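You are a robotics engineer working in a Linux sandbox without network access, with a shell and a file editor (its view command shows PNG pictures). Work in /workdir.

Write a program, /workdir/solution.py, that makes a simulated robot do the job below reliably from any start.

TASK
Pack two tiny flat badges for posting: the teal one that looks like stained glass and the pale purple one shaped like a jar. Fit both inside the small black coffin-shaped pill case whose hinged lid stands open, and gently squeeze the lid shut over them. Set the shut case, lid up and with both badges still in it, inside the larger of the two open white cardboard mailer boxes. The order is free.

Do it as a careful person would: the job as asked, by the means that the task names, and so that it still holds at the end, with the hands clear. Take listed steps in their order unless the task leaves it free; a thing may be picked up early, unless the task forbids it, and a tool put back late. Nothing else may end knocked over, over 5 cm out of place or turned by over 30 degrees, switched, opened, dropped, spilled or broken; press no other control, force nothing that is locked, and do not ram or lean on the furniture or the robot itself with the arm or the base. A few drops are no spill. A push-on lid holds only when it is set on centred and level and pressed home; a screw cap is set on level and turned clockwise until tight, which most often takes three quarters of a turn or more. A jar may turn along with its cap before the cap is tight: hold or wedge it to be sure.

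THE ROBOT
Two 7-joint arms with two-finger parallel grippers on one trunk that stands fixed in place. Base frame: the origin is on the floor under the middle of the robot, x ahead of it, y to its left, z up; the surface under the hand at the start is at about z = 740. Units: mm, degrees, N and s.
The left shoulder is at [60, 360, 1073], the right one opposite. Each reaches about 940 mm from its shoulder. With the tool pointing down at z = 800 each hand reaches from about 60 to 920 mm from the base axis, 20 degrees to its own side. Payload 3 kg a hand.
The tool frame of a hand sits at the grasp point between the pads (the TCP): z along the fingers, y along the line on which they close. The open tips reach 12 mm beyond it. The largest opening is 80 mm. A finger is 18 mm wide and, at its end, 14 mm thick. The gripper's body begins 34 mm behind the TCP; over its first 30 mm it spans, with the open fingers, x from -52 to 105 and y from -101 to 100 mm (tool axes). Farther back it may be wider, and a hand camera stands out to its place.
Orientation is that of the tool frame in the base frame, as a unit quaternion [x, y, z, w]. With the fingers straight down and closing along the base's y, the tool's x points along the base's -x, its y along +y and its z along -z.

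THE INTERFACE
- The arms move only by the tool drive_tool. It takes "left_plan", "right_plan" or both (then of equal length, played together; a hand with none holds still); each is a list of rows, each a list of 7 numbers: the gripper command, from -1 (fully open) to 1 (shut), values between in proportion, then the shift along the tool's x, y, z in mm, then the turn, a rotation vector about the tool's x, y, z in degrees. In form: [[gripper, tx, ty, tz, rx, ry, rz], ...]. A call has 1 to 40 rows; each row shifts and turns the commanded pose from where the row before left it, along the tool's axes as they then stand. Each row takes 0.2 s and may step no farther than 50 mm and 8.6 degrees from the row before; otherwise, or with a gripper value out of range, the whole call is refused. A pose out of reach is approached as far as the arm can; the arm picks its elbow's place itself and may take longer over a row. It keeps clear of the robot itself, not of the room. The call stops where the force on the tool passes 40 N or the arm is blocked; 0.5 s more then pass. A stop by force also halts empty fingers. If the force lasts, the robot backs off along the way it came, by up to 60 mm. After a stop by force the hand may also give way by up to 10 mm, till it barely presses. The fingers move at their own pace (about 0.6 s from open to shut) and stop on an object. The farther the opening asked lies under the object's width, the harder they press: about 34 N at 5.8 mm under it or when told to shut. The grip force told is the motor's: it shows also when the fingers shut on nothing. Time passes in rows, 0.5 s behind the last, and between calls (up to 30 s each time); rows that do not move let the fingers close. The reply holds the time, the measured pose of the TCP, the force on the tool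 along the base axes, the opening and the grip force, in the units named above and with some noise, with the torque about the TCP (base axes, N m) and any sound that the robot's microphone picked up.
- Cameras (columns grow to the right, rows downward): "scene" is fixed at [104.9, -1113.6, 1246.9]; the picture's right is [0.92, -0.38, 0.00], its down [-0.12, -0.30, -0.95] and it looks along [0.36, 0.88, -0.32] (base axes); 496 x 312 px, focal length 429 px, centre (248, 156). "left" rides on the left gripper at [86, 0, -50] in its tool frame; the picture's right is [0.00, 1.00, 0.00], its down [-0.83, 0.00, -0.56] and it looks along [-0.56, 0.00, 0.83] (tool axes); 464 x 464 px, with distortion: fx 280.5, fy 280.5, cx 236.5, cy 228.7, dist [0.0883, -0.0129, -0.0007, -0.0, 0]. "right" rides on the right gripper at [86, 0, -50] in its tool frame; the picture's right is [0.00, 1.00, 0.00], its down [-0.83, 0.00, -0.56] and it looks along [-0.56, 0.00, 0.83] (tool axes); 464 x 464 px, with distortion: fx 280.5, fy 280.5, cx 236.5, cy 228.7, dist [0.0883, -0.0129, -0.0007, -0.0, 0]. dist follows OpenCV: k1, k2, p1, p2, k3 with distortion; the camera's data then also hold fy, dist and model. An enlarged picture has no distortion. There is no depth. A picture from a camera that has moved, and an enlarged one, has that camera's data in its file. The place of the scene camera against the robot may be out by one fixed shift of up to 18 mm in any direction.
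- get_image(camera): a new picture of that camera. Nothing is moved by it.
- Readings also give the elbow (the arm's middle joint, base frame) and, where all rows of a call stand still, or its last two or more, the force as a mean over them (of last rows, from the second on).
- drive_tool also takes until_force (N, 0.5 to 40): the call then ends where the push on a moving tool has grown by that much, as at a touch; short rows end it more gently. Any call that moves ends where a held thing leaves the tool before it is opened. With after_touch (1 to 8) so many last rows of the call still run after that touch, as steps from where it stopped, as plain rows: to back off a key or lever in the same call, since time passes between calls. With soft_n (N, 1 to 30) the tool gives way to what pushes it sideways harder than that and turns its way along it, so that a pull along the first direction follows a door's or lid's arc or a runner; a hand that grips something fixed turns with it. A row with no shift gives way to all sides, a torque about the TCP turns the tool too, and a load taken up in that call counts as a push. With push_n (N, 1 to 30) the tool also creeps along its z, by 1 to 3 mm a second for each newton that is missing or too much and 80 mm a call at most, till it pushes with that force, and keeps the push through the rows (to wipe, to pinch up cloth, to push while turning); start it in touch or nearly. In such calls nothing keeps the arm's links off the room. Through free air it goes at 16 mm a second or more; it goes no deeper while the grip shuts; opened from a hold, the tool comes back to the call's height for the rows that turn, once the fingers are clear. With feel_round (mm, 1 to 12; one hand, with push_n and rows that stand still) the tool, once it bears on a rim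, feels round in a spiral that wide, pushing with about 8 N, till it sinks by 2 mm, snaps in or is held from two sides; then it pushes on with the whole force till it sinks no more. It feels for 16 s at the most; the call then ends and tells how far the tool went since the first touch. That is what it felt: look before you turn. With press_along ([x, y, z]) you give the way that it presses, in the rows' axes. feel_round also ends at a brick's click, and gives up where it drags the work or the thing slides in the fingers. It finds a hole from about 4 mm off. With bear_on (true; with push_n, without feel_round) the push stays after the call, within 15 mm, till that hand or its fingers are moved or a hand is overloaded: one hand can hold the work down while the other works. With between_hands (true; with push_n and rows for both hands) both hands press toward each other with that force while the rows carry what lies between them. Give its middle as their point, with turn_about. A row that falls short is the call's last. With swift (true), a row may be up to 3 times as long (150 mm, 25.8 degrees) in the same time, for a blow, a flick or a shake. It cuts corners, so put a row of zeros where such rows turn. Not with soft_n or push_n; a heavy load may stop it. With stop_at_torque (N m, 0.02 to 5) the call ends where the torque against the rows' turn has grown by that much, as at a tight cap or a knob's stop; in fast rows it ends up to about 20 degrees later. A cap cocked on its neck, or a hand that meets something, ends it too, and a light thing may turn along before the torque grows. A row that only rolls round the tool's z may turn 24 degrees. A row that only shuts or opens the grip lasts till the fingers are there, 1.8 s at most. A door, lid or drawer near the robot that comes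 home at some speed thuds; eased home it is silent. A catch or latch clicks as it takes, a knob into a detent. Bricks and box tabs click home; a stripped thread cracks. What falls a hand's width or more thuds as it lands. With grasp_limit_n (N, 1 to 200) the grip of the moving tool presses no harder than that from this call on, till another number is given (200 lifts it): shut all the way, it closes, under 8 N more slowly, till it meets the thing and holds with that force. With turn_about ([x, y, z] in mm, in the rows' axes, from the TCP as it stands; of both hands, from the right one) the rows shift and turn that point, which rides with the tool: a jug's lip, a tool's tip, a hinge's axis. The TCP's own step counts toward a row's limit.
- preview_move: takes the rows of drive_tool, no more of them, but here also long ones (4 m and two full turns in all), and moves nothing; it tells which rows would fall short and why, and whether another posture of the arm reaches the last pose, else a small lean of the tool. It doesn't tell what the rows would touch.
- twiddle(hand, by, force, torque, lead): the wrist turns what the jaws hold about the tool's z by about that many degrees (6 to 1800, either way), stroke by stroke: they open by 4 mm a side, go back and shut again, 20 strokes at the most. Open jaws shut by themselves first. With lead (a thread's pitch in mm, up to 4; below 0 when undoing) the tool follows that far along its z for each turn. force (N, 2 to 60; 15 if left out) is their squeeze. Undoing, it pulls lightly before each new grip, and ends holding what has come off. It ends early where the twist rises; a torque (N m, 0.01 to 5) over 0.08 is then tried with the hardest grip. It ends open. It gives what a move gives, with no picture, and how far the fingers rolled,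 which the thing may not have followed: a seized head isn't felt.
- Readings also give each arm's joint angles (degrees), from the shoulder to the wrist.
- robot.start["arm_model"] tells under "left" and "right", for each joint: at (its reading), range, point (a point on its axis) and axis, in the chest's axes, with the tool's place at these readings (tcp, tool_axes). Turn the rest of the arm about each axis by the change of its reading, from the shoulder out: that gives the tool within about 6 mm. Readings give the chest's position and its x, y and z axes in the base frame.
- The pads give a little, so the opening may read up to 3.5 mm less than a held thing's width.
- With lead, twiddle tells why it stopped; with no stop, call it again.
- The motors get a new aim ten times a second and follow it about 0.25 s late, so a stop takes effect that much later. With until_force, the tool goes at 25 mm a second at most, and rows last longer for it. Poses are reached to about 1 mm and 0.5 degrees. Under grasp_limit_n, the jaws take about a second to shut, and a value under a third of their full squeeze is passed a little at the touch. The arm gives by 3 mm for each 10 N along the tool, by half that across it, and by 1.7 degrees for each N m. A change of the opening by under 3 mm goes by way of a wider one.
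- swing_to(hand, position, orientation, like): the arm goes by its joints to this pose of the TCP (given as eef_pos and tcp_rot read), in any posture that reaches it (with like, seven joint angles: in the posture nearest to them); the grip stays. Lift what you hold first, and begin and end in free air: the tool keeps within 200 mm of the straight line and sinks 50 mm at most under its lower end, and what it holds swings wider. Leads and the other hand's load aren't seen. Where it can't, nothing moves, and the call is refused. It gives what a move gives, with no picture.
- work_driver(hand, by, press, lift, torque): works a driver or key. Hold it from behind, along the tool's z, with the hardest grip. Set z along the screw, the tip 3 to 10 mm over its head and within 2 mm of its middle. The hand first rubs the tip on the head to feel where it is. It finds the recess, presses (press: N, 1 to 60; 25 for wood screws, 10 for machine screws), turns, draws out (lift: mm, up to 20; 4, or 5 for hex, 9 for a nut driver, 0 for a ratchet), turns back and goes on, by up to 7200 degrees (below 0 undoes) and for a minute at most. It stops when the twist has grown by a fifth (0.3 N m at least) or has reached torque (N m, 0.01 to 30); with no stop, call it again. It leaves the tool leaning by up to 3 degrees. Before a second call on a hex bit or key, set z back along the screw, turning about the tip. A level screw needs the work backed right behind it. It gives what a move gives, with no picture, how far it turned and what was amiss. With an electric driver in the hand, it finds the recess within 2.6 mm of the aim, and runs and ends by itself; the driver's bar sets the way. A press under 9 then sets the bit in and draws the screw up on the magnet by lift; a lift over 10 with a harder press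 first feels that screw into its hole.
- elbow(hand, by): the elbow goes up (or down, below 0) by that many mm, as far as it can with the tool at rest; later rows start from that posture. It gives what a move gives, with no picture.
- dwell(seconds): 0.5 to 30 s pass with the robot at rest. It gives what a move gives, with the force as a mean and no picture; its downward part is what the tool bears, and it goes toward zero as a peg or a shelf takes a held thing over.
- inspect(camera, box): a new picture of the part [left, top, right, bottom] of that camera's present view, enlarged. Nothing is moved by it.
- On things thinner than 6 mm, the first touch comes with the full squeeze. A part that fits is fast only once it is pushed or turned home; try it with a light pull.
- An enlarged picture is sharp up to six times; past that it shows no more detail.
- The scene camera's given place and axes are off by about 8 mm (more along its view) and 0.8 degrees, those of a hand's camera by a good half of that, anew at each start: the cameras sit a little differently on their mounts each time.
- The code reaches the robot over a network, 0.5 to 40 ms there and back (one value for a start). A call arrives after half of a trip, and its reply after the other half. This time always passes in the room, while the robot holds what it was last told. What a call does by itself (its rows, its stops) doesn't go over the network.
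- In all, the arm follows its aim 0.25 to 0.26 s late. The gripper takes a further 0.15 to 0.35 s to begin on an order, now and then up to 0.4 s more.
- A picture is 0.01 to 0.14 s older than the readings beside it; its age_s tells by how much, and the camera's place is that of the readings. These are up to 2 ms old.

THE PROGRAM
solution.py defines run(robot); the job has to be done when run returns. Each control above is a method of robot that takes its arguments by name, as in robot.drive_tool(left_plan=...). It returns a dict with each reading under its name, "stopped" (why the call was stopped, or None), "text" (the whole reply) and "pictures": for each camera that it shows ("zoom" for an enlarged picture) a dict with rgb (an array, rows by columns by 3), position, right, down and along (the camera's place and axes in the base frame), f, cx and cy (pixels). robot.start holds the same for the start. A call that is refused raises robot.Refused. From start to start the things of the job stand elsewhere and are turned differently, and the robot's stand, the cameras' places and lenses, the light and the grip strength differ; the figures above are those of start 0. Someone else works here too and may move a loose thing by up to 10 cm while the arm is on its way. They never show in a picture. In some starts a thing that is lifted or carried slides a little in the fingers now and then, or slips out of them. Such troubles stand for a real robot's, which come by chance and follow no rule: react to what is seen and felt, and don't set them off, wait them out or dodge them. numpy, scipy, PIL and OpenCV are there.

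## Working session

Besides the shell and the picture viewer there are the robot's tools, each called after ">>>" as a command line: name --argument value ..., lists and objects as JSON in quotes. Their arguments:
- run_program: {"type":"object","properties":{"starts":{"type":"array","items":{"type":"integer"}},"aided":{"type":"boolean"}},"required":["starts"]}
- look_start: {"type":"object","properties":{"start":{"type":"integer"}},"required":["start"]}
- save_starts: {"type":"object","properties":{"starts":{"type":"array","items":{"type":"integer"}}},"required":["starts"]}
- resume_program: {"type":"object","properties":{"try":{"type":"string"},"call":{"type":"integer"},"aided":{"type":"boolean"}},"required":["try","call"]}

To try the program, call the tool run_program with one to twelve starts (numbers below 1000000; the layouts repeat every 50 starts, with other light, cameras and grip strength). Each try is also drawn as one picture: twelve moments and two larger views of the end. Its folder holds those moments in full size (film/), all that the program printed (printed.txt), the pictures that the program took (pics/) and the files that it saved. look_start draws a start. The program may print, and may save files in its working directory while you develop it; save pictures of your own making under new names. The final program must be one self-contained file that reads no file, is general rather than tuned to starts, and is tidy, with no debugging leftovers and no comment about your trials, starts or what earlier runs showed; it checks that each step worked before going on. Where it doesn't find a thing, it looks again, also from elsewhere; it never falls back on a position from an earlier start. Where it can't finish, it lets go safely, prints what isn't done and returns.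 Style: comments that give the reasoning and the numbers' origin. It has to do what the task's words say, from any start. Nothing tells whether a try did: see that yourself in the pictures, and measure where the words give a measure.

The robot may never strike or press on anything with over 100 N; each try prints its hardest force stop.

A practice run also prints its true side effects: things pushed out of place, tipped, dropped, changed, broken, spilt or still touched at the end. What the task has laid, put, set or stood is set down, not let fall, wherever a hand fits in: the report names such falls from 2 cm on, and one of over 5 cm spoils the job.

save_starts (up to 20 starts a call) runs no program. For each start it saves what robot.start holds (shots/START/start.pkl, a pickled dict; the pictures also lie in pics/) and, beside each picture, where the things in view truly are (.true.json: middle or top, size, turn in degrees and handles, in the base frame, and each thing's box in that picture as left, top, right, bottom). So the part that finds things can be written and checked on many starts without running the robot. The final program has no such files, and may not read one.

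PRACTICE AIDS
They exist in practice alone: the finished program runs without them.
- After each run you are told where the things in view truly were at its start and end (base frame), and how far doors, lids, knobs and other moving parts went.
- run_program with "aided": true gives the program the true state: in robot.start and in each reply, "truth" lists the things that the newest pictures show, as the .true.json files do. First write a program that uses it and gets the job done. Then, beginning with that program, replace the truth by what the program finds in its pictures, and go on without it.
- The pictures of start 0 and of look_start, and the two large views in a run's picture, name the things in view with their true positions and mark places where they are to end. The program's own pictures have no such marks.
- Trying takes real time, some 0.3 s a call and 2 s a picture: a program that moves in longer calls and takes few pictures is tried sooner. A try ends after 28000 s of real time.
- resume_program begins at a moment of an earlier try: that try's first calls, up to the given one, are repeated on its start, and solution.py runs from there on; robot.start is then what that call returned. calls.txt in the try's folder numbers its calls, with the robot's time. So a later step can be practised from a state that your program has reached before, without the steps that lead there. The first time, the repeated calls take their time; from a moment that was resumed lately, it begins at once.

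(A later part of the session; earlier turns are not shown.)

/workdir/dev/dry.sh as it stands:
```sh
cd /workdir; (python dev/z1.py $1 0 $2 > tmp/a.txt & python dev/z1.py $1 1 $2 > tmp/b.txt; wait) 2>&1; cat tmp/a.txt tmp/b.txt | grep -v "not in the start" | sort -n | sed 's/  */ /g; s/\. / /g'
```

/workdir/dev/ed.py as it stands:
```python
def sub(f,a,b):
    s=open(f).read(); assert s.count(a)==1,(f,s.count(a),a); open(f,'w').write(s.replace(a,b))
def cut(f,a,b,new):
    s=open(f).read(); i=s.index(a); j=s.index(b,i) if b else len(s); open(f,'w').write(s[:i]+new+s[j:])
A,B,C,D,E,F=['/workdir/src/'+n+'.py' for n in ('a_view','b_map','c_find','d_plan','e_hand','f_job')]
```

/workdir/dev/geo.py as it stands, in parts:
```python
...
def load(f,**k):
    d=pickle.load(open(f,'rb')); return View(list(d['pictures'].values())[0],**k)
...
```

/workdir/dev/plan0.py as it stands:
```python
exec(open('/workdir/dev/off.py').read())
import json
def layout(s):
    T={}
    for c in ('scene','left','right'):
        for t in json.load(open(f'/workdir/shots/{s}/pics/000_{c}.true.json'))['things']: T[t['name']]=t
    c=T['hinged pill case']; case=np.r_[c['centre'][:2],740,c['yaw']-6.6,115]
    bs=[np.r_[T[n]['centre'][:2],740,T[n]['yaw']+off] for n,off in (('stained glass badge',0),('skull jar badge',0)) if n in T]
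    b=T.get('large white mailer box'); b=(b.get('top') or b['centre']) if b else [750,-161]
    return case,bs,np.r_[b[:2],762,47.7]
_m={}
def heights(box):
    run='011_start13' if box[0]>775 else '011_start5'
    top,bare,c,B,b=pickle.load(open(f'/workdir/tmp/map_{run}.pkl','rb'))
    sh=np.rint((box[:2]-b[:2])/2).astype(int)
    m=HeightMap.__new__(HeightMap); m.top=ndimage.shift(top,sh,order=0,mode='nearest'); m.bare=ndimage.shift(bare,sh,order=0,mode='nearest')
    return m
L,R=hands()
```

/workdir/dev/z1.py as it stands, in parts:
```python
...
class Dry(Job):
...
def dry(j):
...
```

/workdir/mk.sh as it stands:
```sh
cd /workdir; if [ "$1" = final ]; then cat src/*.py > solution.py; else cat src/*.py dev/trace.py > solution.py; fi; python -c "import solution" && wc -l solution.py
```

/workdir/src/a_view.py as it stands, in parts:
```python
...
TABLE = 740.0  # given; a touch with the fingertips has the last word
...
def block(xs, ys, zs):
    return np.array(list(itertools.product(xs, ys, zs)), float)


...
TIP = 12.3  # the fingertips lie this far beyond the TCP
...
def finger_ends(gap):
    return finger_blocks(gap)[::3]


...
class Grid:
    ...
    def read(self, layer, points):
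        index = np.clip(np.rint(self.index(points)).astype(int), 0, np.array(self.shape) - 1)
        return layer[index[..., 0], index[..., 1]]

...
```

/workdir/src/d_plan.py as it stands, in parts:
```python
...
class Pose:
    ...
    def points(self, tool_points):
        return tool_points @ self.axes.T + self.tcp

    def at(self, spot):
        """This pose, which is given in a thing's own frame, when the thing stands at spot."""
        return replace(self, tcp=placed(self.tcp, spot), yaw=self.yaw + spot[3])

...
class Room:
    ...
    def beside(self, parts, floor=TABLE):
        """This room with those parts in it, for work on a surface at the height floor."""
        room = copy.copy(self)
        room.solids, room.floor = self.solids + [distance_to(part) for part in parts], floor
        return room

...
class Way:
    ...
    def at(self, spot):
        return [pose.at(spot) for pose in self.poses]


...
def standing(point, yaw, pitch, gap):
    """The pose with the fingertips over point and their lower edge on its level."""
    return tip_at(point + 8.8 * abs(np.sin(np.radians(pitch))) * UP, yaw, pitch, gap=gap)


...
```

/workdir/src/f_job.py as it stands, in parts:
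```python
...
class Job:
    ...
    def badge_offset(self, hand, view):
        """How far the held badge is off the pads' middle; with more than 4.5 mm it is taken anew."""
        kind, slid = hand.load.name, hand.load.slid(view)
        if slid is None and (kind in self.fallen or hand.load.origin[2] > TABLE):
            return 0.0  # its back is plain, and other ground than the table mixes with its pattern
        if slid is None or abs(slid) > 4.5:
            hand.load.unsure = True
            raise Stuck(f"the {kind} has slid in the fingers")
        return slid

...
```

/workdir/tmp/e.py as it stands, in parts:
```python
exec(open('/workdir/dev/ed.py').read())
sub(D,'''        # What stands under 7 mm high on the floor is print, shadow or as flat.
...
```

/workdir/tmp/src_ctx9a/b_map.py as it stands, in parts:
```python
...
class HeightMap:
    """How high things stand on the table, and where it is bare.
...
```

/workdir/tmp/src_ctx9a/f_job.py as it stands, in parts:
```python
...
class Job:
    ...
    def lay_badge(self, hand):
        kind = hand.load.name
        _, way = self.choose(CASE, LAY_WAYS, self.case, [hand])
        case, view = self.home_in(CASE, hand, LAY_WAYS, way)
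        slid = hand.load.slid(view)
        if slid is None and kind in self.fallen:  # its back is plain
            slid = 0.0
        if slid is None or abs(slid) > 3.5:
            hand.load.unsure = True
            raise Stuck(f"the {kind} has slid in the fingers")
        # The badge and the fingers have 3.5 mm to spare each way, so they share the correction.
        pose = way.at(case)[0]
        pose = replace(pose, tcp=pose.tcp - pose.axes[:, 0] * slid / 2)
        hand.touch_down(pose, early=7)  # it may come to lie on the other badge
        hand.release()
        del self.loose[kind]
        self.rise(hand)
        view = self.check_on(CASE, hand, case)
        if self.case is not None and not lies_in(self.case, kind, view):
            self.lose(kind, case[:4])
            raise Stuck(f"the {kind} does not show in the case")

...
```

```bash
cd /workdir && python - <<'E'
exec(open('dev/ed.py').read())
sub(F,'''        if slid is None and (kind in self.fallen or hand.load.origin[2] > TABLE):
            return 0.0  # its back is plain, and other ground than the table mixes with its pattern
''','''        if slid is None and kind in self.fallen:  # its back is plain
            return 0.0
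''')
E
cat dev/z1.py | cut -c1-240; cat mks.sh; ls dev
```

```text
# kinematic dry run of the decision loop on shifted real maps
exec(open('/workdir/dev/plan0.py').read())
MAPS=sorted(glob.glob('/workdir/tmp/sv_*.pkl'))
def themap(box,rng):
    c=[ld(f) for f in MAPS]; d=np.array([np.abs(x[4][0]-box[0])+.3*np.abs(x[4][1]-box[1])+rng.random()*20 for x in c]); top,bare,_,_,b=c[d.argmin()]
    sh=np.rint((box[:2]-b[:2])/2).astype(int)
    m=HeightMap.__new__(HeightMap); m.top=ndimage.shift(top,sh,order=0,mode='nearest'); m.bare=ndimage.shift(bare,sh,order=0,mode='nearest'); return m
class Dry(Job):
    def __init__(s,case,bs,box,m,rng):
        super().__init__(types.SimpleNamespace(start=ld('/workdir/shots/3/start.pkl')))
        s.case,s.box,s.room,s.rng,s.log=case,box,Room(m),rng,[]; s.loose=dict(zip((TEAL,JAR),bs))
    def survey(s): s.surveys+=1; s.map_in_doubt=False; s.log.append('survey')
    def slide_case(s,ways,hand,way,track,lead):
        g=track[-1].copy(); d=g[:2]-s.case[:2]; n=np.linalg.norm(d)
        if ways is HOOK_WAYS: g[:2]+=s.rng.normal(0,4,2); g[3]+=s.rng.normal(0,min(n/2,18))
        else: g[:2]+=s.rng.normal(0,2,2); g[3]+=s.rng.normal(0,1.5)
        s.log.append(f"{'hook' if ways is HOOK_WAYS else 'cage'}{n:.0f}+{np.linalg.norm(lead):.0f}"); s.case=g
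    def home_in(s,name,hand,ways,way):
        s.log.append({id(BADGE_WAYS):'pick',id(LAY_WAYS):'lay',id(SQUEEZE_WAYS):'sq',id(LIFT_WAYS):'lift'}[id(ways)]+hand.name[0].upper()+'%d'%min(s.room_for(name).clearance(*way.at(s.spot(name))),99))
        raise Fin(name,hand,ways,way)
    def nudge_badge(s,kind):
        b=s.loose[kind]; packers=[h for h in s.hands if is_open(LAY_WAYS,s.case,[h],s.room,2.0)]
        plan=plan_nudge(b,s.options(kind,NUDGE_WAYS,b,s.hands,2.0)[:24],s.room_for(kind),packers)
        if plan is None: s.map_in_doubt=True; raise Stuck('no nudge@%d,%d d%d'%(b[0],b[1],s.room.around(b[None,:3])))
        g=plan[2]; s.log.append(f"NUDGE{plan[0].name[0].upper()}{np.linalg.norm((g-b)[:2]):.0f}/{g[3]-b[3]:.0f}"); n=b+0.88*(g-b); n[:2]+=s.rng.normal(0,1.5,2); s.loose[kind]=n
    def go(s,hand,pose):
        s.log.append('PUT'); raise Fin('put',hand,pose,None)
class Fin(Exception): pass
def dry(j):
    for _ in range(22):
        try: j.next_step()
        except Stuck as e: j.log.append('!'+str(e)[-20:])
        except Fin as f:
            name,hand,ways,way=f.args
            if name=='put':
                l=hand.load; p=l.way.poses[0]; yaw=ways.yaw-p.yaw; xy=(ways.tcp-turn('z',yaw)@p.tcp)[:2]
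                j.note(l.name,np.r_[xy,740,yaw,l.origin[4:]]); hand.load=None
            elif ways is LAY_WAYS: del j.loose[hand.load.name]; hand.load=None
            elif ways is SQUEEZE_WAYS: j.shut=True; j.case[4]=0
            elif ways is LIFT_WAYS:
                if hand is j.right: return True
                hand.load=Load(CASE,way,j.case,None,0,None); j.case=None
            else:
                direct=hand in j.packers(name,j.case) and ways is BADGE_WAYS
                hand.load=Load(name,way,j.loose[name],None,0,None,not direct); j.loose[name]=None
        if j.surveys>1: return False
    return False
def moved(spot,foot,room,rng):
    for _ in range(300):
        s=spot.copy(); s[:2]+=heading(rng.uniform(0,360))[:2]*rng.uniform(50,100); s[3]+=rng.uniform(-30,30)
        if room.around(placed(foot,s))>8: return s
    return spot
if __name__=='__main__':
  mode,part=sys.argv[1],int(sys.argv[2]); seed=int(sys.argv[3]) if len(sys.argv)>3 else 0
  for s in range(part,40,2):
    rng=np.random.default_rng(s+100*seed); case,bs,box=layout(s)
    if len(bs)<2: print(s,'badge not in the start pictures'); bs=(bs+[np.array([box[0]-340,box[1]-20,740,0.])])[:2]
    m=themap(box,rng); j=Dry(case,bs,box,m,rng)
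    if mode=='case': j.case=moved(case,np.vstack([CASE_FOOT,along(case_parts((0,0,0,0,115))[1][:6],8)*[1,1,0]]),j.room_for(CASE),rng)
    if mode=='badge':
        for k in j.loose: j.loose[k]=moved(j.loose[k],along(block((-12,12),(-9,9),[0]),6),j.room_for(k),rng)
    if mode=='corner':
        for k in j.loose:
            r=j.room_for(k); c=np.argwhere((r.table>11)&(r.table<30)); c=r.grid.point(c)
            c=c[(c[:,0]<box[0]-90)&(c[:,1]>box[1]-250)&(c[:,1]<box[1]+300)]
            for _ in range(99):
                b=np.r_[c[rng.integers(len(c))],740,rng.uniform(0,180)]
                if r.around(b[None,:3]+[0,0,1])>12: break
            j.loose[k]=b
    t=time.time(); c=j.case.round()[[0,1,3]]; ok=dry(j); print(s,'ok' if ok else 'FAIL',c,f'{time.time()-t:.0f}s',*j.log,flush=True)
cd /workdir; cat src/*.py dev/trace.py dev/sab.py > solution.py; echo "SAB=$1" >> solution.py; python -c "import solution"
a1.py
a2.py
a3.py
a4.py
a5.py
b1.py
b2.py
b3.py
bd.py
c1.py
c2.py
c3.py
c4.py
c5.py
c6.py
c7.py
c8.py
c9.py
calall.py
dry.sh
e1.py
e2.py
e3.py
ed.py
geo.py
hm.py
hm2.py
lg.sh
lib0.py
mont.py
off.py
old_survey.py
plan0.py
sab.py
sm.py
survey_job.py
t1.py
t10.py
t2.py
t3.py
t4.py
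t5.py
t6.py
t7.py
t8.py
t9.py
trace.py
u1.py
u2.py
u3.py
u4.py
u5.py
u6.py
u7.py
v1.py
v10.py
v11.py
v2.py
v3.py
v4.py
v5.py
v6.py
v7.py
v8.py
v9.py
w1.py
w2.py
x1.py
x2.py
y1.py
y2.py
y3.py
y4.py
y5.py
y6.py
y7.py
y8.py
y9.py
z1.py
z2.py
z3.py
```

```bash
cd /workdir && sed -i 's/Load(CASE,way,j.case,None,0,None)/Load(CASE,way,j.case,None,0,None,None)/; s/Load(name,way,j.loose\[name\],None,0,None,not direct)/Load(name,way,j.loose[name],None,0,None,None,not direct)/' dev/z1.py && cat > tmp/s5.py <<'E'
__name__='x'
exec(open('/workdir/dev/z1.py').read())
top,bare=ld('runs/032_start309/176_map.pkl'); m=HeightMap.__new__(HeightMap); m.top,m.bare=top,bare
for seed in range(4):
    b=np.array([492.1,216,740,55.7])
    j=Dry(np.array([593.2,191,740,319.2,115]),[b,np.array([516.8,102.4,740,78.3])],np.array([750.5,-109.2,760,47.8]),m,np.random.default_rng(seed))
    pose=standing(np.zeros(3),165,-5,38).at(b)
    j.room=j.room.beside([pose.points(block(xs, ys, (TIP - 1, TIP + 3))) for xs, ys, _ in finger_ends(pose.gap)])
    print(dry(j),*j.log)
E
python tmp/s5.py; timeout 280 sh dev/dry.sh plain | grep -c ok
```

```text
True NUDGER29/0 cage0+1 pickR6 layR28 NUDGER25/60 pickR16 layR28 sqR18 liftR21
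True NUDGER29/0 cage0+1 pickR4 layR25 NUDGER25/60 pickR15 layR25 sqR16 liftR24
True NUDGER29/0 cage0+1 cage16+1 pickR5 layR29 NUDGER25/60 pickR21 layR29 sqR26 liftR22
True NUDGER29/0 cage0+1 pickR5 layR29 NUDGER25/60 pickR21 layR29 sqR14 liftR21
40
```

```bash
cd /workdir && sh mk.sh
```

```text
1890 solution.py
```

>>> run_program --starts '[306,315,316,317,318,319,320,321,322,323,324,327]' --aided true

```text
start 306: the program ran to its end; ended at 226 s after 136 calls; force stops 0; side effects: none; picture: runs/033_start306/film.png
truly, at the start (base frame, mm): hinged pill case middle [554.0, 178.0, 748.0], turned -94.0 degrees; pill case lid middle [555.0, 209.0, 772.0], turned to 115.0 degrees (shut 0.0, open 115.0); large white mailer box top [700.0, -111.0, 762.0], turned -132.0 degrees; right dust flap of the large white mailer box middle [637.0, -177.0, 844.0], turned to 125.0 degrees (shut 0.0, open 200.0); lid of the large white mailer box middle [622.0, -40.0, 817.0], turned to 192.4 degrees (shut 0.0, open 205.0); left dust flap of the large white mailer box middle [754.0, -49.0, 848.0], turned to 96.0 degrees (shut 0.0, open 200.0); large white mailer box middle [700.0, -111.0, 794.0], turned -132.0 degrees; tuck of the brown mailer box middle [795.0, -284.0, 884.0], turned to 78.0 degrees (shut 0.0, open 90.0); tuck of the large white mailer box middle [578.0, 0.0, 806.0], turned to 86.0 degrees (shut 0.0, open 90.0); gridded measuring board middle [664.0, -85.0, 752.0], turned -85.0 degrees; lid of the brown mailer box middle [795.0, -294.0, 834.0], turned to 104.0 degrees (shut 0.0, open 205.0); right dust flap of the brown mailer box middle [728.0, -346.0, 810.0], turned to 96.0 degrees (shut 0.0, open 200.0); small coffin box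 lid middle [635.0, -339.0, 772.0], turned -90.0 degrees; jointed skeleton toy middle [601.0, 425.0, 774.0], turned -90.0 degrees; plush bat middle [677.0, 286.0, 793.0]; skeleton leg middle [538.0, 411.0, 754.0], turned to -15.0 degrees (shut -45.0, open 45.0)
truly, at the end (base frame, mm): stained glass badge middle [707.0, -107.0, 766.0], turned -29.0 degrees; hinged pill case middle [705.0, -114.0, 770.0], turned -24.0 degrees; skull jar badge middle [708.0, -107.0, 769.0], turned 166.0 degrees; pill case lid middle [704.0, -112.0, 781.0], turned to -0.0 degrees (shut 0.0, open 115.0); coffin box lid middle [409.0, 448.0, 782.0], turned -90.0 degrees; coffin box middle [409.0, 448.0, 759.0], turned -90.0 degrees; ghost earrings on card middle [385.0, 393.0, 747.0], turned -90.0 degrees; oval ghost plaque middle [420.0, -700.0, 742.0], turned -90.0 degrees; printed zip pouch middle [405.0, 606.0, 756.0], its own corners [[348.0, 691.0, 753.0], [320.0, 530.0, 754.0], [498.0, 501.0, 759.0], [507.0, 733.0, 757.0]], 97% lying open; rag doll charm middle [492.0, 403.0, 747.0], turned -90.0 degrees; skeleton leg middle [538.0, 411.0, 754.0], turned to -15.0 degrees (shut -45.0, open 45.0); potion bottle ornament middle [547.0, 478.0, 748.0], turned -90.0 degrees; key ring middle [454.0, -506.0, 742.0], turned to 0.0 degrees (shut -80.0, open 80.0); cat keychain middle [401.0, -498.0, 742.0], turned -90.0 degrees; potion bottle ornament middle [553.0, 494.0, 744.0], turned -90.0 degrees; sticky note pack middle [410.0, 346.0, 744.0], turned -90.0 degrees
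truly, parts that move: pill case lid turns from 0 (shut) to 115 (open) degrees: 115 at the start, 0 to 115 on the way, -0 at the end; right dust flap of the large white mailer box turns from 0 (shut) to 200 (open) degrees: 125 at the start, 125 to 125 on the way, 125 at the end; lid of the large white mailer box turns from 0 (shut) to 205 (open) degrees: 192.4 at the start, 192.4 to 192.5 on the way, 192.5 at the end; left dust flap of the large white mailer box turns from 0 (shut) to 200 (open) degrees: 96 at the start, 96 to 96 on the way, 96 at the end; tuck of the brown mailer box turns from 0 (shut) to 90 (open) degrees: 78 at the start, 78 to 78 on the way, 78 at the end; tuck of the large white mailer box turns from 0 (shut) to 90 (open) degrees: 86 at the start, 86 to 86 on the way, 86 at the end; lid of the brown mailer box turns from 0 (shut) to 205 (open) degrees: 104 at the start, 104 to 104 on the way, 104 at the end; right dust flap of the brown mailer box turns from 0 (shut) to 200 (open) degrees: 96 at the start, 96 to 96 on the way, 96 at the end
Done.

start 315: the program ran to its end; ended at 288 s after 168 calls; force stops 0; side effects: none; picture: runs/033_start315/film.png
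truly, at the start (base frame, mm): stained glass badge middle [526.0, -369.0, 741.0], turned 151.0 degrees; hinged pill case middle [662.0, 122.0, 748.0], turned 130.0 degrees; skull jar badge middle [427.0, -26.0, 741.0], turned 149.0 degrees; pill case lid middle [682.0, 98.0, 772.0], turned to 115.0 degrees (shut 0.0, open 115.0); right dust flap of the large white mailer box middle [737.0, -227.0, 844.0], turned to 125.0 degrees (shut 0.0, open 200.0); tuck of the large white mailer box middle [678.0, -50.0, 806.0], turned to 86.0 degrees (shut 0.0, open 90.0); lid of the large white mailer box middle [722.0, -90.0, 817.0], turned to 192.4 degrees (shut 0.0, open 205.0); heart box lid middle [470.0, 81.0, 786.0], turned -90.0 degrees; bookmark middle [535.0, 223.0, 745.0], turned -90.0 degrees; pen button middle [579.0, 247.0, 746.0], slid to -0.0 (shut 0.0, open 5.0); spider pen middle [506.0, 252.0, 747.0], turned -95.0 degrees; steel rod middle [649.0, -2.0, 744.0], turned -90.0 degrees; key ring middle [498.0, 190.0, 742.0], turned to -0.1 degrees (shut -80.0, open 80.0); skull charm middle [571.0, 284.0, 743.0], turned -90.0 degrees; heart box middle [470.0, 81.0, 761.0], turned -90.0 degrees; sealed tube of pins middle [686.0, 267.0, 756.0], turned -65.0 degrees
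truly, at the end (base frame, mm): hinged pill case middle [814.0, -153.0, 770.0], turned -27.0 degrees; skull jar badge middle [821.0, -147.0, 769.0], turned -17.0 degrees; pill case lid middle [814.0, -151.0, 781.0], turned to -0.0 degrees (shut 0.0, open 115.0); coffin box lid middle [509.0, 398.0, 782.0], turned -90.0 degrees; printed zip pouch middle [505.0, 556.0, 756.0], its own corners [[448.0, 641.0, 753.0], [420.0, 480.0, 754.0], [598.0, 451.0, 759.0], [607.0, 683.0, 757.0]], 97% lying open; coffin box middle [509.0, 398.0, 759.0], turned -90.0 degrees; cat keychain middle [501.0, -548.0, 742.0], turned -90.0 degrees; ghost earrings on card middle [485.0, 343.0, 747.0], turned -90.0 degrees; key ring middle [554.0, -556.0, 742.0], turned to 0.0 degrees (shut -80.0, open 80.0); oval ghost plaque middle [520.0, -750.0, 742.0], turned -90.0 degrees; sticky note pack middle [510.0, 296.0, 744.0], turned -90.0 degrees; rag doll charm middle [592.0, 353.0, 747.0], turned -90.0 degrees; potion bottle ornament middle [647.0, 428.0, 748.0], turned -90.0 degrees; potion bottle ornament middle [653.0, 444.0, 744.0], turned -90.0 degrees; skeleton leg middle [638.0, 361.0, 754.0], turned to -15.0 degrees (shut -45.0, open 45.0); zombie charm middle [587.0, 314.0, 741.0], turned -90.0 degrees
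truly, parts that move: pill case lid turns from 0 (shut) to 115 (open) degrees: 115 at the start, -0 to 115 on the way, -0 at the end; right dust flap of the large white mailer box turns from 0 (shut) to 200 (open) degrees: 125 at the start, 125 to 125 on the way, 125 at the end; tuck of the large white mailer box turns from 0 (shut) to 90 (open) degrees: 86 at the start, 86 to 86 on the way, 86 at the end; lid of the large white mailer box turns from 0 (shut) to 205 (open) degrees: 192.4 at the start, 192.4 to 192.5 on the way, 192.5 at the end; pen button slides from 0 (shut) to 5 (open) mm: -0 at the start, -0 to -0 on the way, -0 at the end; key ring turns from -80 (shut) to 80 (open) degrees: -0.1 at the start, -0.1 to 0 on the way, 0 at the end; key ring turns from -80 (shut) to 80 (open) degrees: 0 at the start, 0 to 0 on the way, 0 at the end; key ring turns from -80 (shut) to 80 (open) degrees: -0.1 at the start, -0.1 to -0.1 on the way, -0.1 at the end
Setback: the teal badge is no longer under the hand.
Done.

start 316: the program ran to its end; ended at 314 s after 184 calls; force stops 0; side effects: none; picture: runs/033_start316/film.png
truly, at the start (base frame, mm): stained glass badge middle [447.0, -323.0, 741.0], turned 121.0 degrees; hinged pill case middle [556.0, 71.0, 748.0], turned 94.0 degrees; skull jar badge middle [523.0, 135.0, 741.0], turned 1.0 degrees; pill case lid middle [558.0, 40.0, 772.0], turned to 115.0 degrees (shut 0.0, open 115.0); large white mailer box top [750.0, -160.0, 762.0], turned -132.0 degrees; pen button middle [529.0, 247.0, 746.0], slid to -0.0 (shut 0.0, open 5.0); skull charm middle [521.0, 285.0, 743.0], turned -90.0 degrees; bookmark middle [485.0, 223.0, 745.0], turned -90.0 degrees; right dust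 flap of the large white mailer box middle [687.0, -227.0, 844.0], turned to 125.0 degrees (shut 0.0, open 200.0); spider pen middle [456.0, 252.0, 747.0], turned -95.0 degrees; sealed tube of pins middle [635.0, 267.0, 756.0], turned -65.0 degrees; zombie charm middle [536.0, 314.0, 741.0], turned -90.0 degrees; coffin box lid middle [459.0, 398.0, 782.0], turned -90.0 degrees; skeleton leg middle [592.0, 336.0, 753.0], turned to 9.3 degrees (shut -45.0, open 45.0); sticky note pack middle [460.0, 296.0, 744.0], turned -90.0 degrees; rag doll charm middle [542.0, 353.0, 747.0], turned -90.0 degrees
truly, at the end (base frame, mm): hinged pill case middle [753.0, -162.0, 770.0], turned -26.0 degrees; skull jar badge middle [758.0, -159.0, 769.0], turned -18.0 degrees; pill case lid middle [752.0, -160.0, 781.0], turned to -0.0 degrees (shut 0.0, open 115.0); coffin box lid middle [459.0, 398.0, 782.0], turned -90.0 degrees; printed zip pouch middle [454.0, 556.0, 756.0], its own corners [[398.0, 641.0, 753.0], [370.0, 480.0, 754.0], [548.0, 451.0, 759.0], [557.0, 683.0, 757.0]], 97% lying open; coffin box middle [459.0, 398.0, 759.0], turned -90.0 degrees; cat keychain middle [451.0, -548.0, 742.0], turned -90.0 degrees; key ring middle [505.0, -556.0, 742.0], turned to 0.0 degrees (shut -80.0, open 80.0); ghost earrings on card middle [435.0, 343.0, 747.0], turned -90.0 degrees; oval ghost plaque middle [470.0, -750.0, 742.0], turned -90.0 degrees; rag doll charm middle [542.0, 353.0, 747.0], turned -90.0 degrees; potion bottle ornament middle [597.0, 428.0, 748.0], turned -90.0 degrees; sticky note pack middle [460.0, 296.0, 744.0], turned -90.0 degrees; skeleton sock middle [467.0, 669.0, 747.0], its own corners [[399.0, 698.0, 741.0], [344.0, 567.0, 738.0], [628.0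, 652.0, 747.0], [641.0, 720.0, 742.0]], 100% lying open; skeleton hand on backing card middle [613.0, 565.0, 743.0], turned -90.0 degrees; zombie charm middle [536.0, 314.0, 741.0], turned -90.0 degrees
truly, parts that move: pill case lid turns from 0 (shut) to 115 (open) degrees: 115 at the start, -0 to 115 on the way, -0 at the end; pen button slides from 0 (shut) to 5 (open) mm: -0 at the start, -0 to -0 on the way, -0 at the end; right dust flap of the large white mailer box turns from 0 (shut) to 200 (open) degrees: 125 at the start, 125 to 125 on the way, 125 at the end; skeleton leg turns from -45 (shut) to 45 (open) degrees: 9.3 at the start, -15 to 9.3 on the way, -15 at the end; skeleton leg turns from -45 (shut) to 45 (open) degrees: 9.3 at the start, 9.3 to 9.3 on the way, 9.3 at the end; skeleton leg turns from -45 (shut) to 45 (open) degrees: -15 at the start, -15 to -15 on the way, -15 at the end; key ring turns from -80 (shut) to 80 (open) degrees: 0 at the start, -0.1 to 0 on the way, 0 at the end; tuck of the large white mailer box turns from 0 (shut) to 90 (open) degrees: 86 at the start, 86 to 86 on the way, 86 at the end
Setback: the pill case is no longer under the hand.
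Done.

start 317: the program ran to its end; ended at 288 s after 166 calls; force stops 0; side effects: none; picture: runs/033_start317/film.png
truly, at the start (base frame, mm): stained glass badge middle [522.0, -323.0, 741.0], turned 175.0 degrees; hinged pill case middle [720.0, 150.0, 748.0], turned 0.0 degrees; skull jar badge middle [427.0, -144.0, 741.0], turned -166.0 degrees; pill case lid middle [689.0, 149.0, 772.0], turned to 115.0 degrees (shut 0.0, open 115.0); large white mailer box top [800.0, -160.0, 762.0], turned -132.0 degrees; heart box lid middle [470.0, 81.0, 786.0], turned -90.0 degrees; right dust flap of the large white mailer box middle [737.0, -227.0, 844.0], turned to 125.0 degrees (shut 0.0, open 200.0); key ring middle [498.0, 190.0, 742.0], turned to -0.1 degrees (shut -80.0, open 80.0); web heart keychain middle [442.0, 177.0, 742.0], turned -90.0 degrees; heart box middle [470.0, 81.0, 761.0], turned -90.0 degrees; feather page marker middle [501.0, 237.0, 743.0], turned -90.0 degrees; feather page marker middle [502.0, 234.0, 742.0], turned -90.0 degrees; feather page marker middle [504.0, 229.0, 741.0], turned -90.0 degrees; spider pen middle [506.0, 252.0, 747.0], turned -95.0 degrees; bookmark middle [535.0, 223.0, 745.0], turned -90.0 degrees; pen button middle [579.0, 247.0, 746.0], slid to -0.0 (shut 0.0, open 5.0)
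truly, at the end (base frame, mm): hinged pill case middle [809.0, -156.0, 770.0], turned -26.0 degrees; pill case lid middle [809.0, -154.0, 781.0], turned to -0.0 degrees (shut 0.0, open 115.0); coffin box lid middle [509.0, 398.0, 782.0], turned -90.0 degrees; printed zip pouch middle [504.0, 556.0, 756.0], its own corners [[448.0, 641.0, 753.0], [420.0, 480.0, 754.0], [598.0, 451.0, 759.0], [607.0, 683.0, 757.0]], 97% lying open; coffin box middle [509.0, 398.0, 759.0], turned -90.0 degrees; cat keychain middle [501.0, -548.0, 742.0], turned -90.0 degrees; ghost earrings on card middle [485.0, 343.0, 747.0], turned -90.0 degrees; key ring middle [555.0, -556.0, 742.0], turned to 0.0 degrees (shut -80.0, open 80.0); oval ghost plaque middle [520.0, -750.0, 742.0], turned -90.0 degrees; sticky note pack middle [510.0, 296.0, 744.0], turned -90.0 degrees; rag doll charm middle [592.0, 353.0, 747.0], turned -90.0 degrees; skeleton sock middle [517.0, 669.0, 747.0], its own corners [[449.0, 698.0, 741.0], [394.0, 567.0, 738.0], [678.0, 652.0, 747.0], [691.0, 720.0, 742.0]], 100% lying open; potion bottle ornament middle [647.0, 428.0, 748.0], turned -90.0 degrees; zombie charm middle [586.0, 314.0, 741.0], turned -90.0 degrees; spider pen middle [506.0, 252.0, 747.0], turned -95.0 degrees; skull charm middle [571.0, 285.0, 743.0], turned -90.0 degrees
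truly, parts that move: pill case lid turns from 0 (shut) to 115 (open) degrees: 115 at the start, 0 to 115 on the way, -0 at the end; right dust flap of the large white mailer box turns from 0 (shut) to 200 (open) degrees: 125 at the start, 125 to 125 on the way, 125 at the end; key ring turns from -80 (shut) to 80 (open) degrees: -0.1 at the start, -0.1 to 0 on the way, 0 at the end; pen button slides from 0 (shut) to 5 (open) mm: -0 at the start, -0 to -0 on the way, -0 at the end; tuck of the large white mailer box turns from 0 (shut) to 90 (open) degrees: 86 at the start, 86 to 86 on the way, 86 at the end; key ring turns from -80 (shut) to 80 (open) degrees: 0 at the start, 0 to 0 on the way, 0 at the end; lid of the large white mailer box turns from 0 (shut) to 205 (open) degrees: 192.4 at the start, 192.4 to 192.5 on the way, 192.5 at the end; key ring turns from -80 (shut) to 80 (open) degrees: -0.1 at the start, -0.1 to -0.1 on the way, -0.1 at the end
Setback: the teal badge does not show in the case.
Done.

start 318: the program ran to its end; ended at 241 s after 139 calls; force stops 0; side effects: none; picture: runs/033_start318/film.png
truly, at the start (base frame, mm): stained glass badge middle [411.0, -243.0, 741.0], turned -53.0 degrees; hinged pill case middle [589.0, 94.0, 748.0], turned -3.0 degrees; pill case lid middle [558.0, 95.0, 772.0], turned to 115.0 degrees (shut 0.0, open 115.0); large white mailer box top [750.0, -161.0, 762.0], turned -132.0 degrees; right dust flap of the large white mailer box middle [687.0, -227.0, 844.0], turned to 125.0 degrees (shut 0.0, open 200.0); plush bat middle [727.0, 236.0, 793.0]; sealed tube of pins middle [636.0, 267.0, 756.0], turned -65.0 degrees; jointed skeleton toy middle [651.0, 375.0, 774.0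], turned -90.0 degrees; skeleton leg middle [592.0, 336.0, 753.0], turned to 9.3 degrees (shut -45.0, open 45.0); skeleton arm middle [650.0, 325.0, 753.0], turned to 0.8 degrees (shut -45.0, open 45.0); skeleton leg middle [588.0, 361.0, 754.0], turned to -15.0 degrees (shut -45.0, open 45.0); string doll middle [658.0, 235.0, 752.0], turned -90.0 degrees; wrapped planner middle [667.0, 327.0, 746.0], turned -90.0 degrees; skeleton arm middle [647.0, 401.0, 756.0], turned to 0.0 degrees (shut -45.0, open 45.0); rag doll charm middle [542.0, 353.0, 747.0], turned -90.0 degrees; zombie charm middle [537.0, 314.0, 741.0], turned -90.0 degrees
truly, at the end (base frame, mm): hinged pill case middle [758.0, -157.0, 770.0], turned -29.0 degrees; pill case lid middle [758.0, -155.0, 781.0], turned to -0.0 degrees (shut 0.0, open 115.0); coffin box lid middle [459.0, 398.0, 782.0], turned -90.0 degrees; coffin box middle [459.0, 398.0, 759.0], turned -90.0 degrees; cat keychain middle [451.0, -548.0, 742.0], turned -90.0 degrees; key ring middle [504.0, -556.0, 742.0], turned to 0.0 degrees (shut -80.0, open 80.0); ghost earrings on card middle [435.0, 343.0, 747.0], turned -90.0 degrees; oval ghost plaque middle [470.0, -750.0, 742.0], turned -90.0 degrees; rag doll charm middle [542.0, 353.0, 747.0], turned -90.0 degrees; potion bottle ornament middle [597.0, 428.0, 748.0], turned -90.0 degrees; sticky note pack middle [460.0, 296.0, 744.0], turned -90.0 degrees; skeleton leg middle [588.0, 361.0, 754.0], turned to -15.0 degrees (shut -45.0, open 45.0); zombie charm middle [537.0, 314.0, 741.0], turned -90.0 degrees; skeleton leg middle [592.0, 336.0, 753.0], turned to 9.3 degrees (shut -45.0, open 45.0); postage stamp badge middle [550.0, -450.0, 741.0], turned -90.0 degrees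; skull charm middle [521.0, 284.0, 743.0], turned -90.0 degrees
truly, parts that move: pill case lid turns from 0 (shut) to 115 (open) degrees: 115 at the start, 0 to 115 on the way, -0 at the end; right dust flap of the large white mailer box turns from 0 (shut) to 200 (open) degrees: 125 at the start, 125 to 125 on the way, 125 at the end; skeleton leg turns from -45 (shut) to 45 (open) degrees: 9.3 at the start, 9.3 to 9.3 on the way, 9.3 at the end; skeleton arm turns from -45 (shut) to 45 (open) degrees: 0.8 at the start, 0.8 to 0.8 on the way, 0.8 at the end; skeleton leg turns from -45 (shut) to 45 (open) degrees: -15 at the start, -15 to -15 on the way, -15 at the end; skeleton arm turns from -45 (shut) to 45 (open) degrees: 0 at the start, 0 to 0 on the way, 0 at the end; pen button slides from 0 (shut) to 5 (open) mm: -0 at the start, -0 to -0 on the way, -0 at the end; key ring turns from -80 (shut) to 80 (open) degrees: 0 at the start, -0.1 to 0 on the way, 0 at the end
Done.

start 319: the program ran to its end; ended at 304 s after 180 calls; force stops 0; side effects: none; picture: runs/033_start319/film.png
truly, at the start (base frame, mm): stained glass badge middle [365.0, -333.0, 741.0], turned -154.0 degrees; hinged pill case middle [608.0, 137.0, 748.0], turned -158.0 degrees; skull jar badge middle [336.0, -129.0, 741.0], turned -55.0 degrees; pill case lid middle [637.0, 150.0, 772.0], turned to 115.0 degrees (shut 0.0, open 115.0); large white mailer box top [700.0, -160.0, 762.0], turned -132.0 degrees; plush bat middle [677.0, 236.0, 793.0]; jointed skeleton toy middle [601.0, 375.0, 774.0], turned -90.0 degrees; sealed tube of pins middle [585.0, 267.0, 756.0], turned -65.0 degrees; skeleton arm middle [600.0, 325.0, 753.0], turned to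 0.8 degrees (shut -45.0, open 45.0); skeleton leg middle [542.0, 336.0, 753.0], turned to 9.3 degrees (shut -45.0, open 45.0); skeleton leg middle [538.0, 361.0, 754.0], turned to -15.0 degrees (shut -45.0, open 45.0); string doll middle [608.0, 235.0, 752.0], turned -90.0 degrees; wrapped planner middle [617.0, 327.0, 746.0], turned -90.0 degrees; skeleton arm middle [597.0, 401.0, 756.0], turned to 0.0 degrees (shut -45.0, open 45.0); rag doll charm middle [492.0, 353.0, 747.0], turned -90.0 degrees; zombie charm middle [486.0, 314.0, 741.0], turned -90.0 degrees
truly, at the end (base frame, mm): hinged pill case middle [702.0, -150.0, 770.0], turned 155.0 degrees; pill case lid middle [703.0, -152.0, 781.0], turned to -0.0 degrees (shut 0.0, open 115.0); coffin box lid middle [409.0, 398.0, 782.0], turned -90.0 degrees; printed zip pouch middle [404.0, 556.0, 756.0], its own corners [[348.0, 641.0, 753.0], [320.0, 480.0, 754.0], [498.0, 451.0, 759.0], [507.0, 683.0, 757.0]], 97% lying open; coffin box middle [409.0, 398.0, 759.0], turned -90.0 degrees; key ring middle [455.0, -556.0, 742.0], turned to 0.0 degrees (shut -80.0, open 80.0); cat keychain middle [401.0, -548.0, 742.0], turned -90.0 degrees; potion bottle ornament middle [547.0, 428.0, 748.0], turned -90.0 degrees; ghost earrings on card middle [385.0, 343.0, 747.0], turned -90.0 degrees; oval ghost plaque middle [420.0, -750.0, 742.0], turned -90.0 degrees; rag doll charm middle [492.0, 353.0, 747.0], turned -90.0 degrees; skeleton hand on backing card middle [563.0, 565.0, 743.0], turned -90.0 degrees; postal scale tare button middle [614.0, -605.0, 759.0], slid to -0.0 (shut 0.0, open 2.0); jointed skeleton toy middle [601.0, 375.0, 774.0], turned -90.0 degrees; back long flap of the tall grey carton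 middle [622.0, 786.0, 976.0], turned to 91.0 degrees (shut 0.0, open 200.0); sticky note pack middle [410.0, 296.0, 744.0], turned -90.0 degrees
truly, parts that move: pill case lid turns from 0 (shut) to 115 (open) degrees: 115 at the start, 0 to 115 on the way, -0 at the end; skeleton arm turns from -45 (shut) to 45 (open) degrees: 0.8 at the start, 0.8 to 0.8 on the way, 0.8 at the end; skeleton leg turns from -45 (shut) to 45 (open) degrees: 9.3 at the start, 9.3 to 9.3 on the way, 9.3 at the end; skeleton leg turns from -45 (shut) to 45 (open) degrees: -15 at the start, -15 to -15 on the way, -15 at the end; skeleton arm turns from -45 (shut) to 45 (open) degrees: 0 at the start, 0 to 0 on the way, 0 at the end; skeleton leg turns from -45 (shut) to 45 (open) degrees: -15 at the start, -15 to 9.3 on the way, 9.3 at the end; skeleton arm turns from -45 (shut) to 45 (open) degrees: 0 at the start, 0 to 0.8 on the way, 0.8 at the end; pen button slides from 0 (shut) to 5 (open) mm: -0 at the start, -0 to -0 on the way, -0 at the end
Setback: the case did not follow the fingers.
Done.

start 320: the program ran to its end; ended at 291 s after 166 calls; force stops 0; side effects: none; picture: runs/033_start320/film.png
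truly, at the start (base frame, mm): stained glass badge middle [472.0, -408.0, 741.0], turned 55.0 degrees; hinged pill case middle [630.0, 86.0, 748.0], turned 11.0 degrees; skull jar badge middle [454.0, -123.0, 741.0], turned 74.0 degrees; pill case lid middle [600.0, 79.0, 772.0], turned to 115.0 degrees (shut 0.0, open 115.0); large white mailer box top [750.0, -161.0, 762.0], turned -132.0 degrees; heart box lid middle [420.0, 81.0, 786.0], turned -90.0 degrees; bookmark middle [485.0, 223.0, 745.0], turned -90.0 degrees; key ring middle [448.0, 190.0, 742.0], turned to -0.1 degrees (shut -80.0, open 80.0); spider pen middle [456.0, 252.0, 747.0], turned -95.0 degrees; pen button middle [529.0, 247.0, 746.0], slid to -0.0 (shut 0.0, open 5.0); heart box middle [420.0, 81.0, 761.0], turned -90.0 degrees; feather page marker middle [454.0, 229.0, 741.0], turned -90.0 degrees; feather page marker middle [452.0, 234.0, 742.0], turned -90.0 degrees; feather page marker middle [451.0, 237.0, 743.0], turned -90.0 degrees; web heart keychain middle [392.0, 177.0, 742.0], turned -90.0 degrees; right dust flap of the large white mailer box middle [687.0, -227.0, 844.0], turned to 125.0 degrees (shut 0.0, open 200.0)
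truly, at the end (base frame, mm): hinged pill case middle [753.0, -164.0, 770.0], turned -27.0 degrees; pill case lid middle [753.0, -162.0, 781.0], turned to -0.0 degrees (shut 0.0, open 115.0); coffin box lid middle [459.0, 398.0, 782.0], turned -90.0 degrees; printed zip pouch middle [455.0, 556.0, 756.0], its own corners [[398.0, 641.0, 753.0], [370.0, 480.0, 754.0], [548.0, 451.0, 759.0], [557.0, 683.0, 757.0]], 97% lying open; coffin box middle [459.0, 398.0, 759.0], turned -90.0 degrees; cat keychain middle [451.0, -548.0, 742.0], turned -90.0 degrees; key ring middle [504.0, -556.0, 742.0], turned to 0.0 degrees (shut -80.0, open 80.0); ghost earrings on card middle [435.0, 343.0, 747.0], turned -90.0 degrees; oval ghost plaque middle [470.0, -750.0, 742.0], turned -90.0 degrees; rag doll charm middle [542.0, 353.0, 747.0], turned -90.0 degrees; potion bottle ornament middle [597.0, 428.0, 748.0], turned -90.0 degrees; sticky note pack middle [460.0, 296.0, 744.0], turned -90.0 degrees; skeleton sock middle [467.0, 669.0, 747.0], its own corners [[399.0, 697.0, 741.0], [344.0, 567.0, 738.0], [629.0, 652.0, 747.0], [641.0, 720.0, 742.0]], 100% lying open; skeleton hand on backing card middle [613.0, 564.0, 743.0], turned -90.0 degrees; zombie charm middle [537.0, 314.0, 741.0], turned -90.0 degrees; postage stamp badge middle [550.0, -450.0, 741.0], turned -90.0 degrees
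truly, parts that move: pill case lid turns from 0 (shut) to 115 (open) degrees: 115 at the start, 0 to 115 on the way, -0 at the end; key ring turns from -80 (shut) to 80 (open) degrees: -0.1 at the start, -0.1 to 0 on the way, 0 at the end; pen button slides from 0 (shut) to 5 (open) mm: -0 at the start, -0 to -0 on the way, -0 at the end; right dust flap of the large white mailer box turns from 0 (shut) to 200 (open) degrees: 125 at the start, 125 to 125 on the way, 125 at the end; skeleton leg turns from -45 (shut) to 45 (open) degrees: -15 at the start, -15 to 9.3 on the way, -15 at the end; tuck of the large white mailer box turns from 0 (shut) to 90 (open) degrees: 86 at the start, 86 to 86 on the way, 86 at the end; lid of the large white mailer box turns from 0 (shut) to 205 (open) degrees: 192.4 at the start, 192.4 to 192.6 on the way, 192.6 at the end; left dust flap of the large white mailer box turns from 0 (shut) to 200 (open) degrees: 96 at the start, 96 to 96 on the way, 96 at the end
Done.

start 321: the program ran to its end; ended at 323 s after 186 calls; force stops 0; side effects: none; picture: runs/033_start321/film.png
truly, at the start (base frame, mm): stained glass badge middle [389.0, -111.0, 741.0], turned 75.0 degrees; hinged pill case middle [545.0, 153.0, 748.0], turned -19.0 degrees; skull jar badge middle [383.0, -67.0, 741.0], turned -168.0 degrees; pill case lid middle [515.0, 162.0, 772.0], turned to 115.0 degrees (shut 0.0, open 115.0); large white mailer box top [750.0, -111.0, 762.0], turned -132.0 degrees; right dust flap of the large white mailer box middle [687.0, -177.0, 844.0], turned to 125.0 degrees (shut 0.0, open 200.0); lid of the large white mailer box middle [672.0, -40.0, 817.0], turned to 192.4 degrees (shut 0.0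, open 205.0); left dust flap of the large white mailer box middle [804.0, -49.0, 848.0], turned to 96.0 degrees (shut 0.0, open 200.0); tuck of the large white mailer box middle [628.0, 0.0, 806.0], turned to 86.0 degrees (shut 0.0, open 90.0); large white mailer box middle [750.0, -111.0, 794.0], turned -132.0 degrees; tuck of the brown mailer box middle [845.0, -284.0, 884.0], turned to 78.0 degrees (shut 0.0, open 90.0); gridded measuring board middle [714.0, -85.0, 752.0], turned -85.0 degrees; pen button middle [529.0, 297.0, 746.0], slid to -0.0 (shut 0.0, open 5.0); sealed tube of pins middle [636.0, 317.0, 756.0], turned -65.0 degrees; skull charm middle [521.0, 334.0, 743.0], turned -90.0 degrees; bookmark middle [485.0, 273.0, 745.0], turned -90.0 degrees
truly, at the end (base frame, mm): hinged pill case middle [753.0, -115.0, 770.0], turned -24.0 degrees; pill case lid middle [753.0, -113.0, 781.0], turned to -0.0 degrees (shut 0.0, open 115.0); coffin box lid middle [459.0, 448.0, 782.0], turned -90.0 degrees; coffin box middle [459.0, 448.0, 759.0], turned -90.0 degrees; ghost earrings on card middle [435.0, 393.0, 747.0], turned -90.0 degrees; oval ghost plaque middle [470.0, -700.0, 742.0], turned -90.0 degrees; printed zip pouch middle [455.0, 606.0, 756.0], its own corners [[398.0, 691.0, 753.0], [370.0, 530.0, 754.0], [548.0, 501.0, 759.0], [557.0, 733.0, 757.0]], 97% lying open; cat keychain middle [451.0, -498.0, 742.0], turned -90.0 degrees; sticky note pack middle [460.0, 346.0, 744.0], turned -90.0 degrees; rag doll charm middle [542.0, 403.0, 747.0], turned -90.0 degrees; key ring middle [504.0, -506.0, 742.0], turned to 0.0 degrees (shut -80.0, open 80.0); potion bottle ornament middle [597.0, 478.0, 748.0], turned -90.0 degrees; zombie charm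 middle [537.0, 364.0, 741.0], turned -90.0 degrees; spider pen middle [456.0, 302.0, 747.0], turned -95.0 degrees; feather page marker middle [451.0, 287.0, 743.0], turned -90.0 degrees; feather page marker middle [452.0, 284.0, 742.0], turned -90.0 degrees
truly, parts that move: pill case lid turns from 0 (shut) to 115 (open) degrees: 115 at the start, 0 to 115 on the way, -0 at the end; right dust flap of the large white mailer box turns from 0 (shut) to 200 (open) degrees: 125 at the start, 125 to 125 on the way, 125 at the end; lid of the large white mailer box turns from 0 (shut) to 205 (open) degrees: 192.4 at the start, 192.4 to 192.5 on the way, 192.5 at the end; left dust flap of the large white mailer box turns from 0 (shut) to 200 (open) degrees: 96 at the start, 96 to 96 on the way, 96 at the end; tuck of the large white mailer box turns from 0 (shut) to 90 (open) degrees: 86 at the start, 86 to 86 on the way, 86 at the end; tuck of the brown mailer box turns from 0 (shut) to 90 (open) degrees: 78 at the start, 78 to 78 on the way, 78 at the end; pen button slides from 0 (shut) to 5 (open) mm: -0 at the start, -0 to -0 on the way, -0 at the end; skeleton leg turns from -45 (shut) to 45 (open) degrees: 9.3 at the start, 9.3 to 9.3 on the way, 9.3 at the end
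Setback: the jar badge is no longer under the hand.
Done.

start 322: the program ran to its end; ended at 595 s after 401 calls; force stops 0; side effects: pill case was dropped, not set down; hinged pill case was let fall 7 cm into its place; picture: runs/033_start322/film.png
truly, at the start (base frame, mm): hinged pill case middle [567.0, 90.0, 748.0], turned -111.0 degrees; pill case lid middle [578.0, 120.0, 772.0], turned to 115.0 degrees (shut 0.0, open 115.0); large white mailer box top [750.0, -161.0, 762.0], turned -132.0 degrees; right dust flap of the large white mailer box middle [687.0, -227.0, 844.0], turned to 125.0 degrees (shut 0.0, open 200.0); lid of the large white mailer box middle [672.0, -90.0, 817.0], turned to 192.4 degrees (shut 0.0, open 205.0); tuck of the brown mailer box middle [845.0, -334.0, 884.0], turned to 78.0 degrees (shut 0.0, open 90.0); left dust flap of the large white mailer box middle [804.0, -99.0, 848.0], turned to 96.0 degrees (shut 0.0, open 200.0); large white mailer box middle [750.0, -161.0, 794.0], turned -132.0 degrees; tuck of the large white mailer box middle [628.0, -50.0, 806.0], turned to 86.0 degrees (shut 0.0, open 90.0); lid of the brown mailer box middle [845.0, -344.0, 834.0], turned to 104.0 degrees (shut 0.0, open 205.0); gridded measuring board middle [714.0, -135.0, 752.0], turned -85.0 degrees; right dust flap of the brown mailer box middle [778.0, -396.0, 810.0], turned to 96.0 degrees (shut 0.0, open 200.0); skeleton leg middle [592.0, 336.0, 753.0], turned to 9.3 degrees (shut -45.0, open 45.0); small coffin box lid middle [685.0, -389.0, 772.0], turned -90.0 degrees; sealed tube of pins middle [636.0, 267.0, 756.0], turned -65.0 degrees; coffin box lid middle [459.0, 398.0, 782.0], turned -90.0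 degrees
truly, at the end (base frame, mm): hinged pill case middle [655.0, 38.0, 759.0], turned -163.0 degrees; pill case lid middle [657.0, 39.0, 770.0], turned to -0.0 degrees (shut 0.0, open 115.0); coffin box lid middle [459.0, 398.0, 782.0], turned -90.0 degrees; printed zip pouch middle [455.0, 556.0, 756.0], its own corners [[398.0, 641.0, 753.0], [370.0, 480.0, 754.0], [548.0, 451.0, 759.0], [557.0, 683.0, 757.0]], 97% lying open; coffin box middle [459.0, 398.0, 759.0], turned -90.0 degrees; cat keychain middle [451.0, -548.0, 742.0], turned -90.0 degrees; key ring middle [504.0, -556.0, 742.0], turned to 0.0 degrees (shut -80.0, open 80.0); ghost earrings on card middle [435.0, 343.0, 747.0], turned -90.0 degrees; oval ghost plaque middle [470.0, -750.0, 742.0], turned -90.0 degrees; rag doll charm middle [542.0, 353.0, 747.0], turned -90.0 degrees; potion bottle ornament middle [597.0, 428.0, 748.0], turned -90.0 degrees; potion bottle ornament middle [603.0, 444.0, 744.0], turned -90.0 degrees; sticky note pack middle [460.0, 296.0, 744.0], turned -90.0 degrees; skeleton leg middle [588.0, 361.0, 754.0], turned to -15.0 degrees (shut -45.0, open 45.0); skeleton sock middle [467.0, 669.0, 747.0], its own corners [[399.0, 697.0, 741.0], [344.0, 567.0, 738.0], [629.0, 652.0, 747.0], [641.0, 720.0, 742.0]], 100% lying open; potion bottle ornament middle [635.0, 432.0, 746.0], turned -90.0 degrees
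truly, parts that move: pill case lid turns from 0 (shut) to 115 (open) degrees: 115 at the start, -0 to 115 on the way, -0 at the end; right dust flap of the large white mailer box turns from 0 (shut) to 200 (open) degrees: 125 at the start, 125 to 125 on the way, 125 at the end; lid of the large white mailer box turns from 0 (shut) to 205 (open) degrees: 192.4 at the start, 192.4 to 192.8 on the way, 192.8 at the end; tuck of the brown mailer box turns from 0 (shut) to 90 (open) degrees: 78 at the start, 78 to 78 on the way, 78 at the end; left dust flap of the large white mailer box turns from 0 (shut) to 200 (open) degrees: 96 at the start, 96 to 96 on the way, 96 at the end; tuck of the large white mailer box turns from 0 (shut) to 90 (open) degrees: 86 at the start, 86 to 86 on the way, 86 at the end; lid of the brown mailer box turns from 0 (shut) to 205 (open) degrees: 104 at the start, 104 to 104 on the way, 104 at the end; right dust flap of the brown mailer box turns from 0 (shut) to 200 (open) degrees: 96 at the start, 96 to 96 on the way, 96 at the end
Setback: the jar badge slipped out of the fingers.
Setback: the teal badge is not under the fingertips.
Setback: the pill case slipped out of the fingers.
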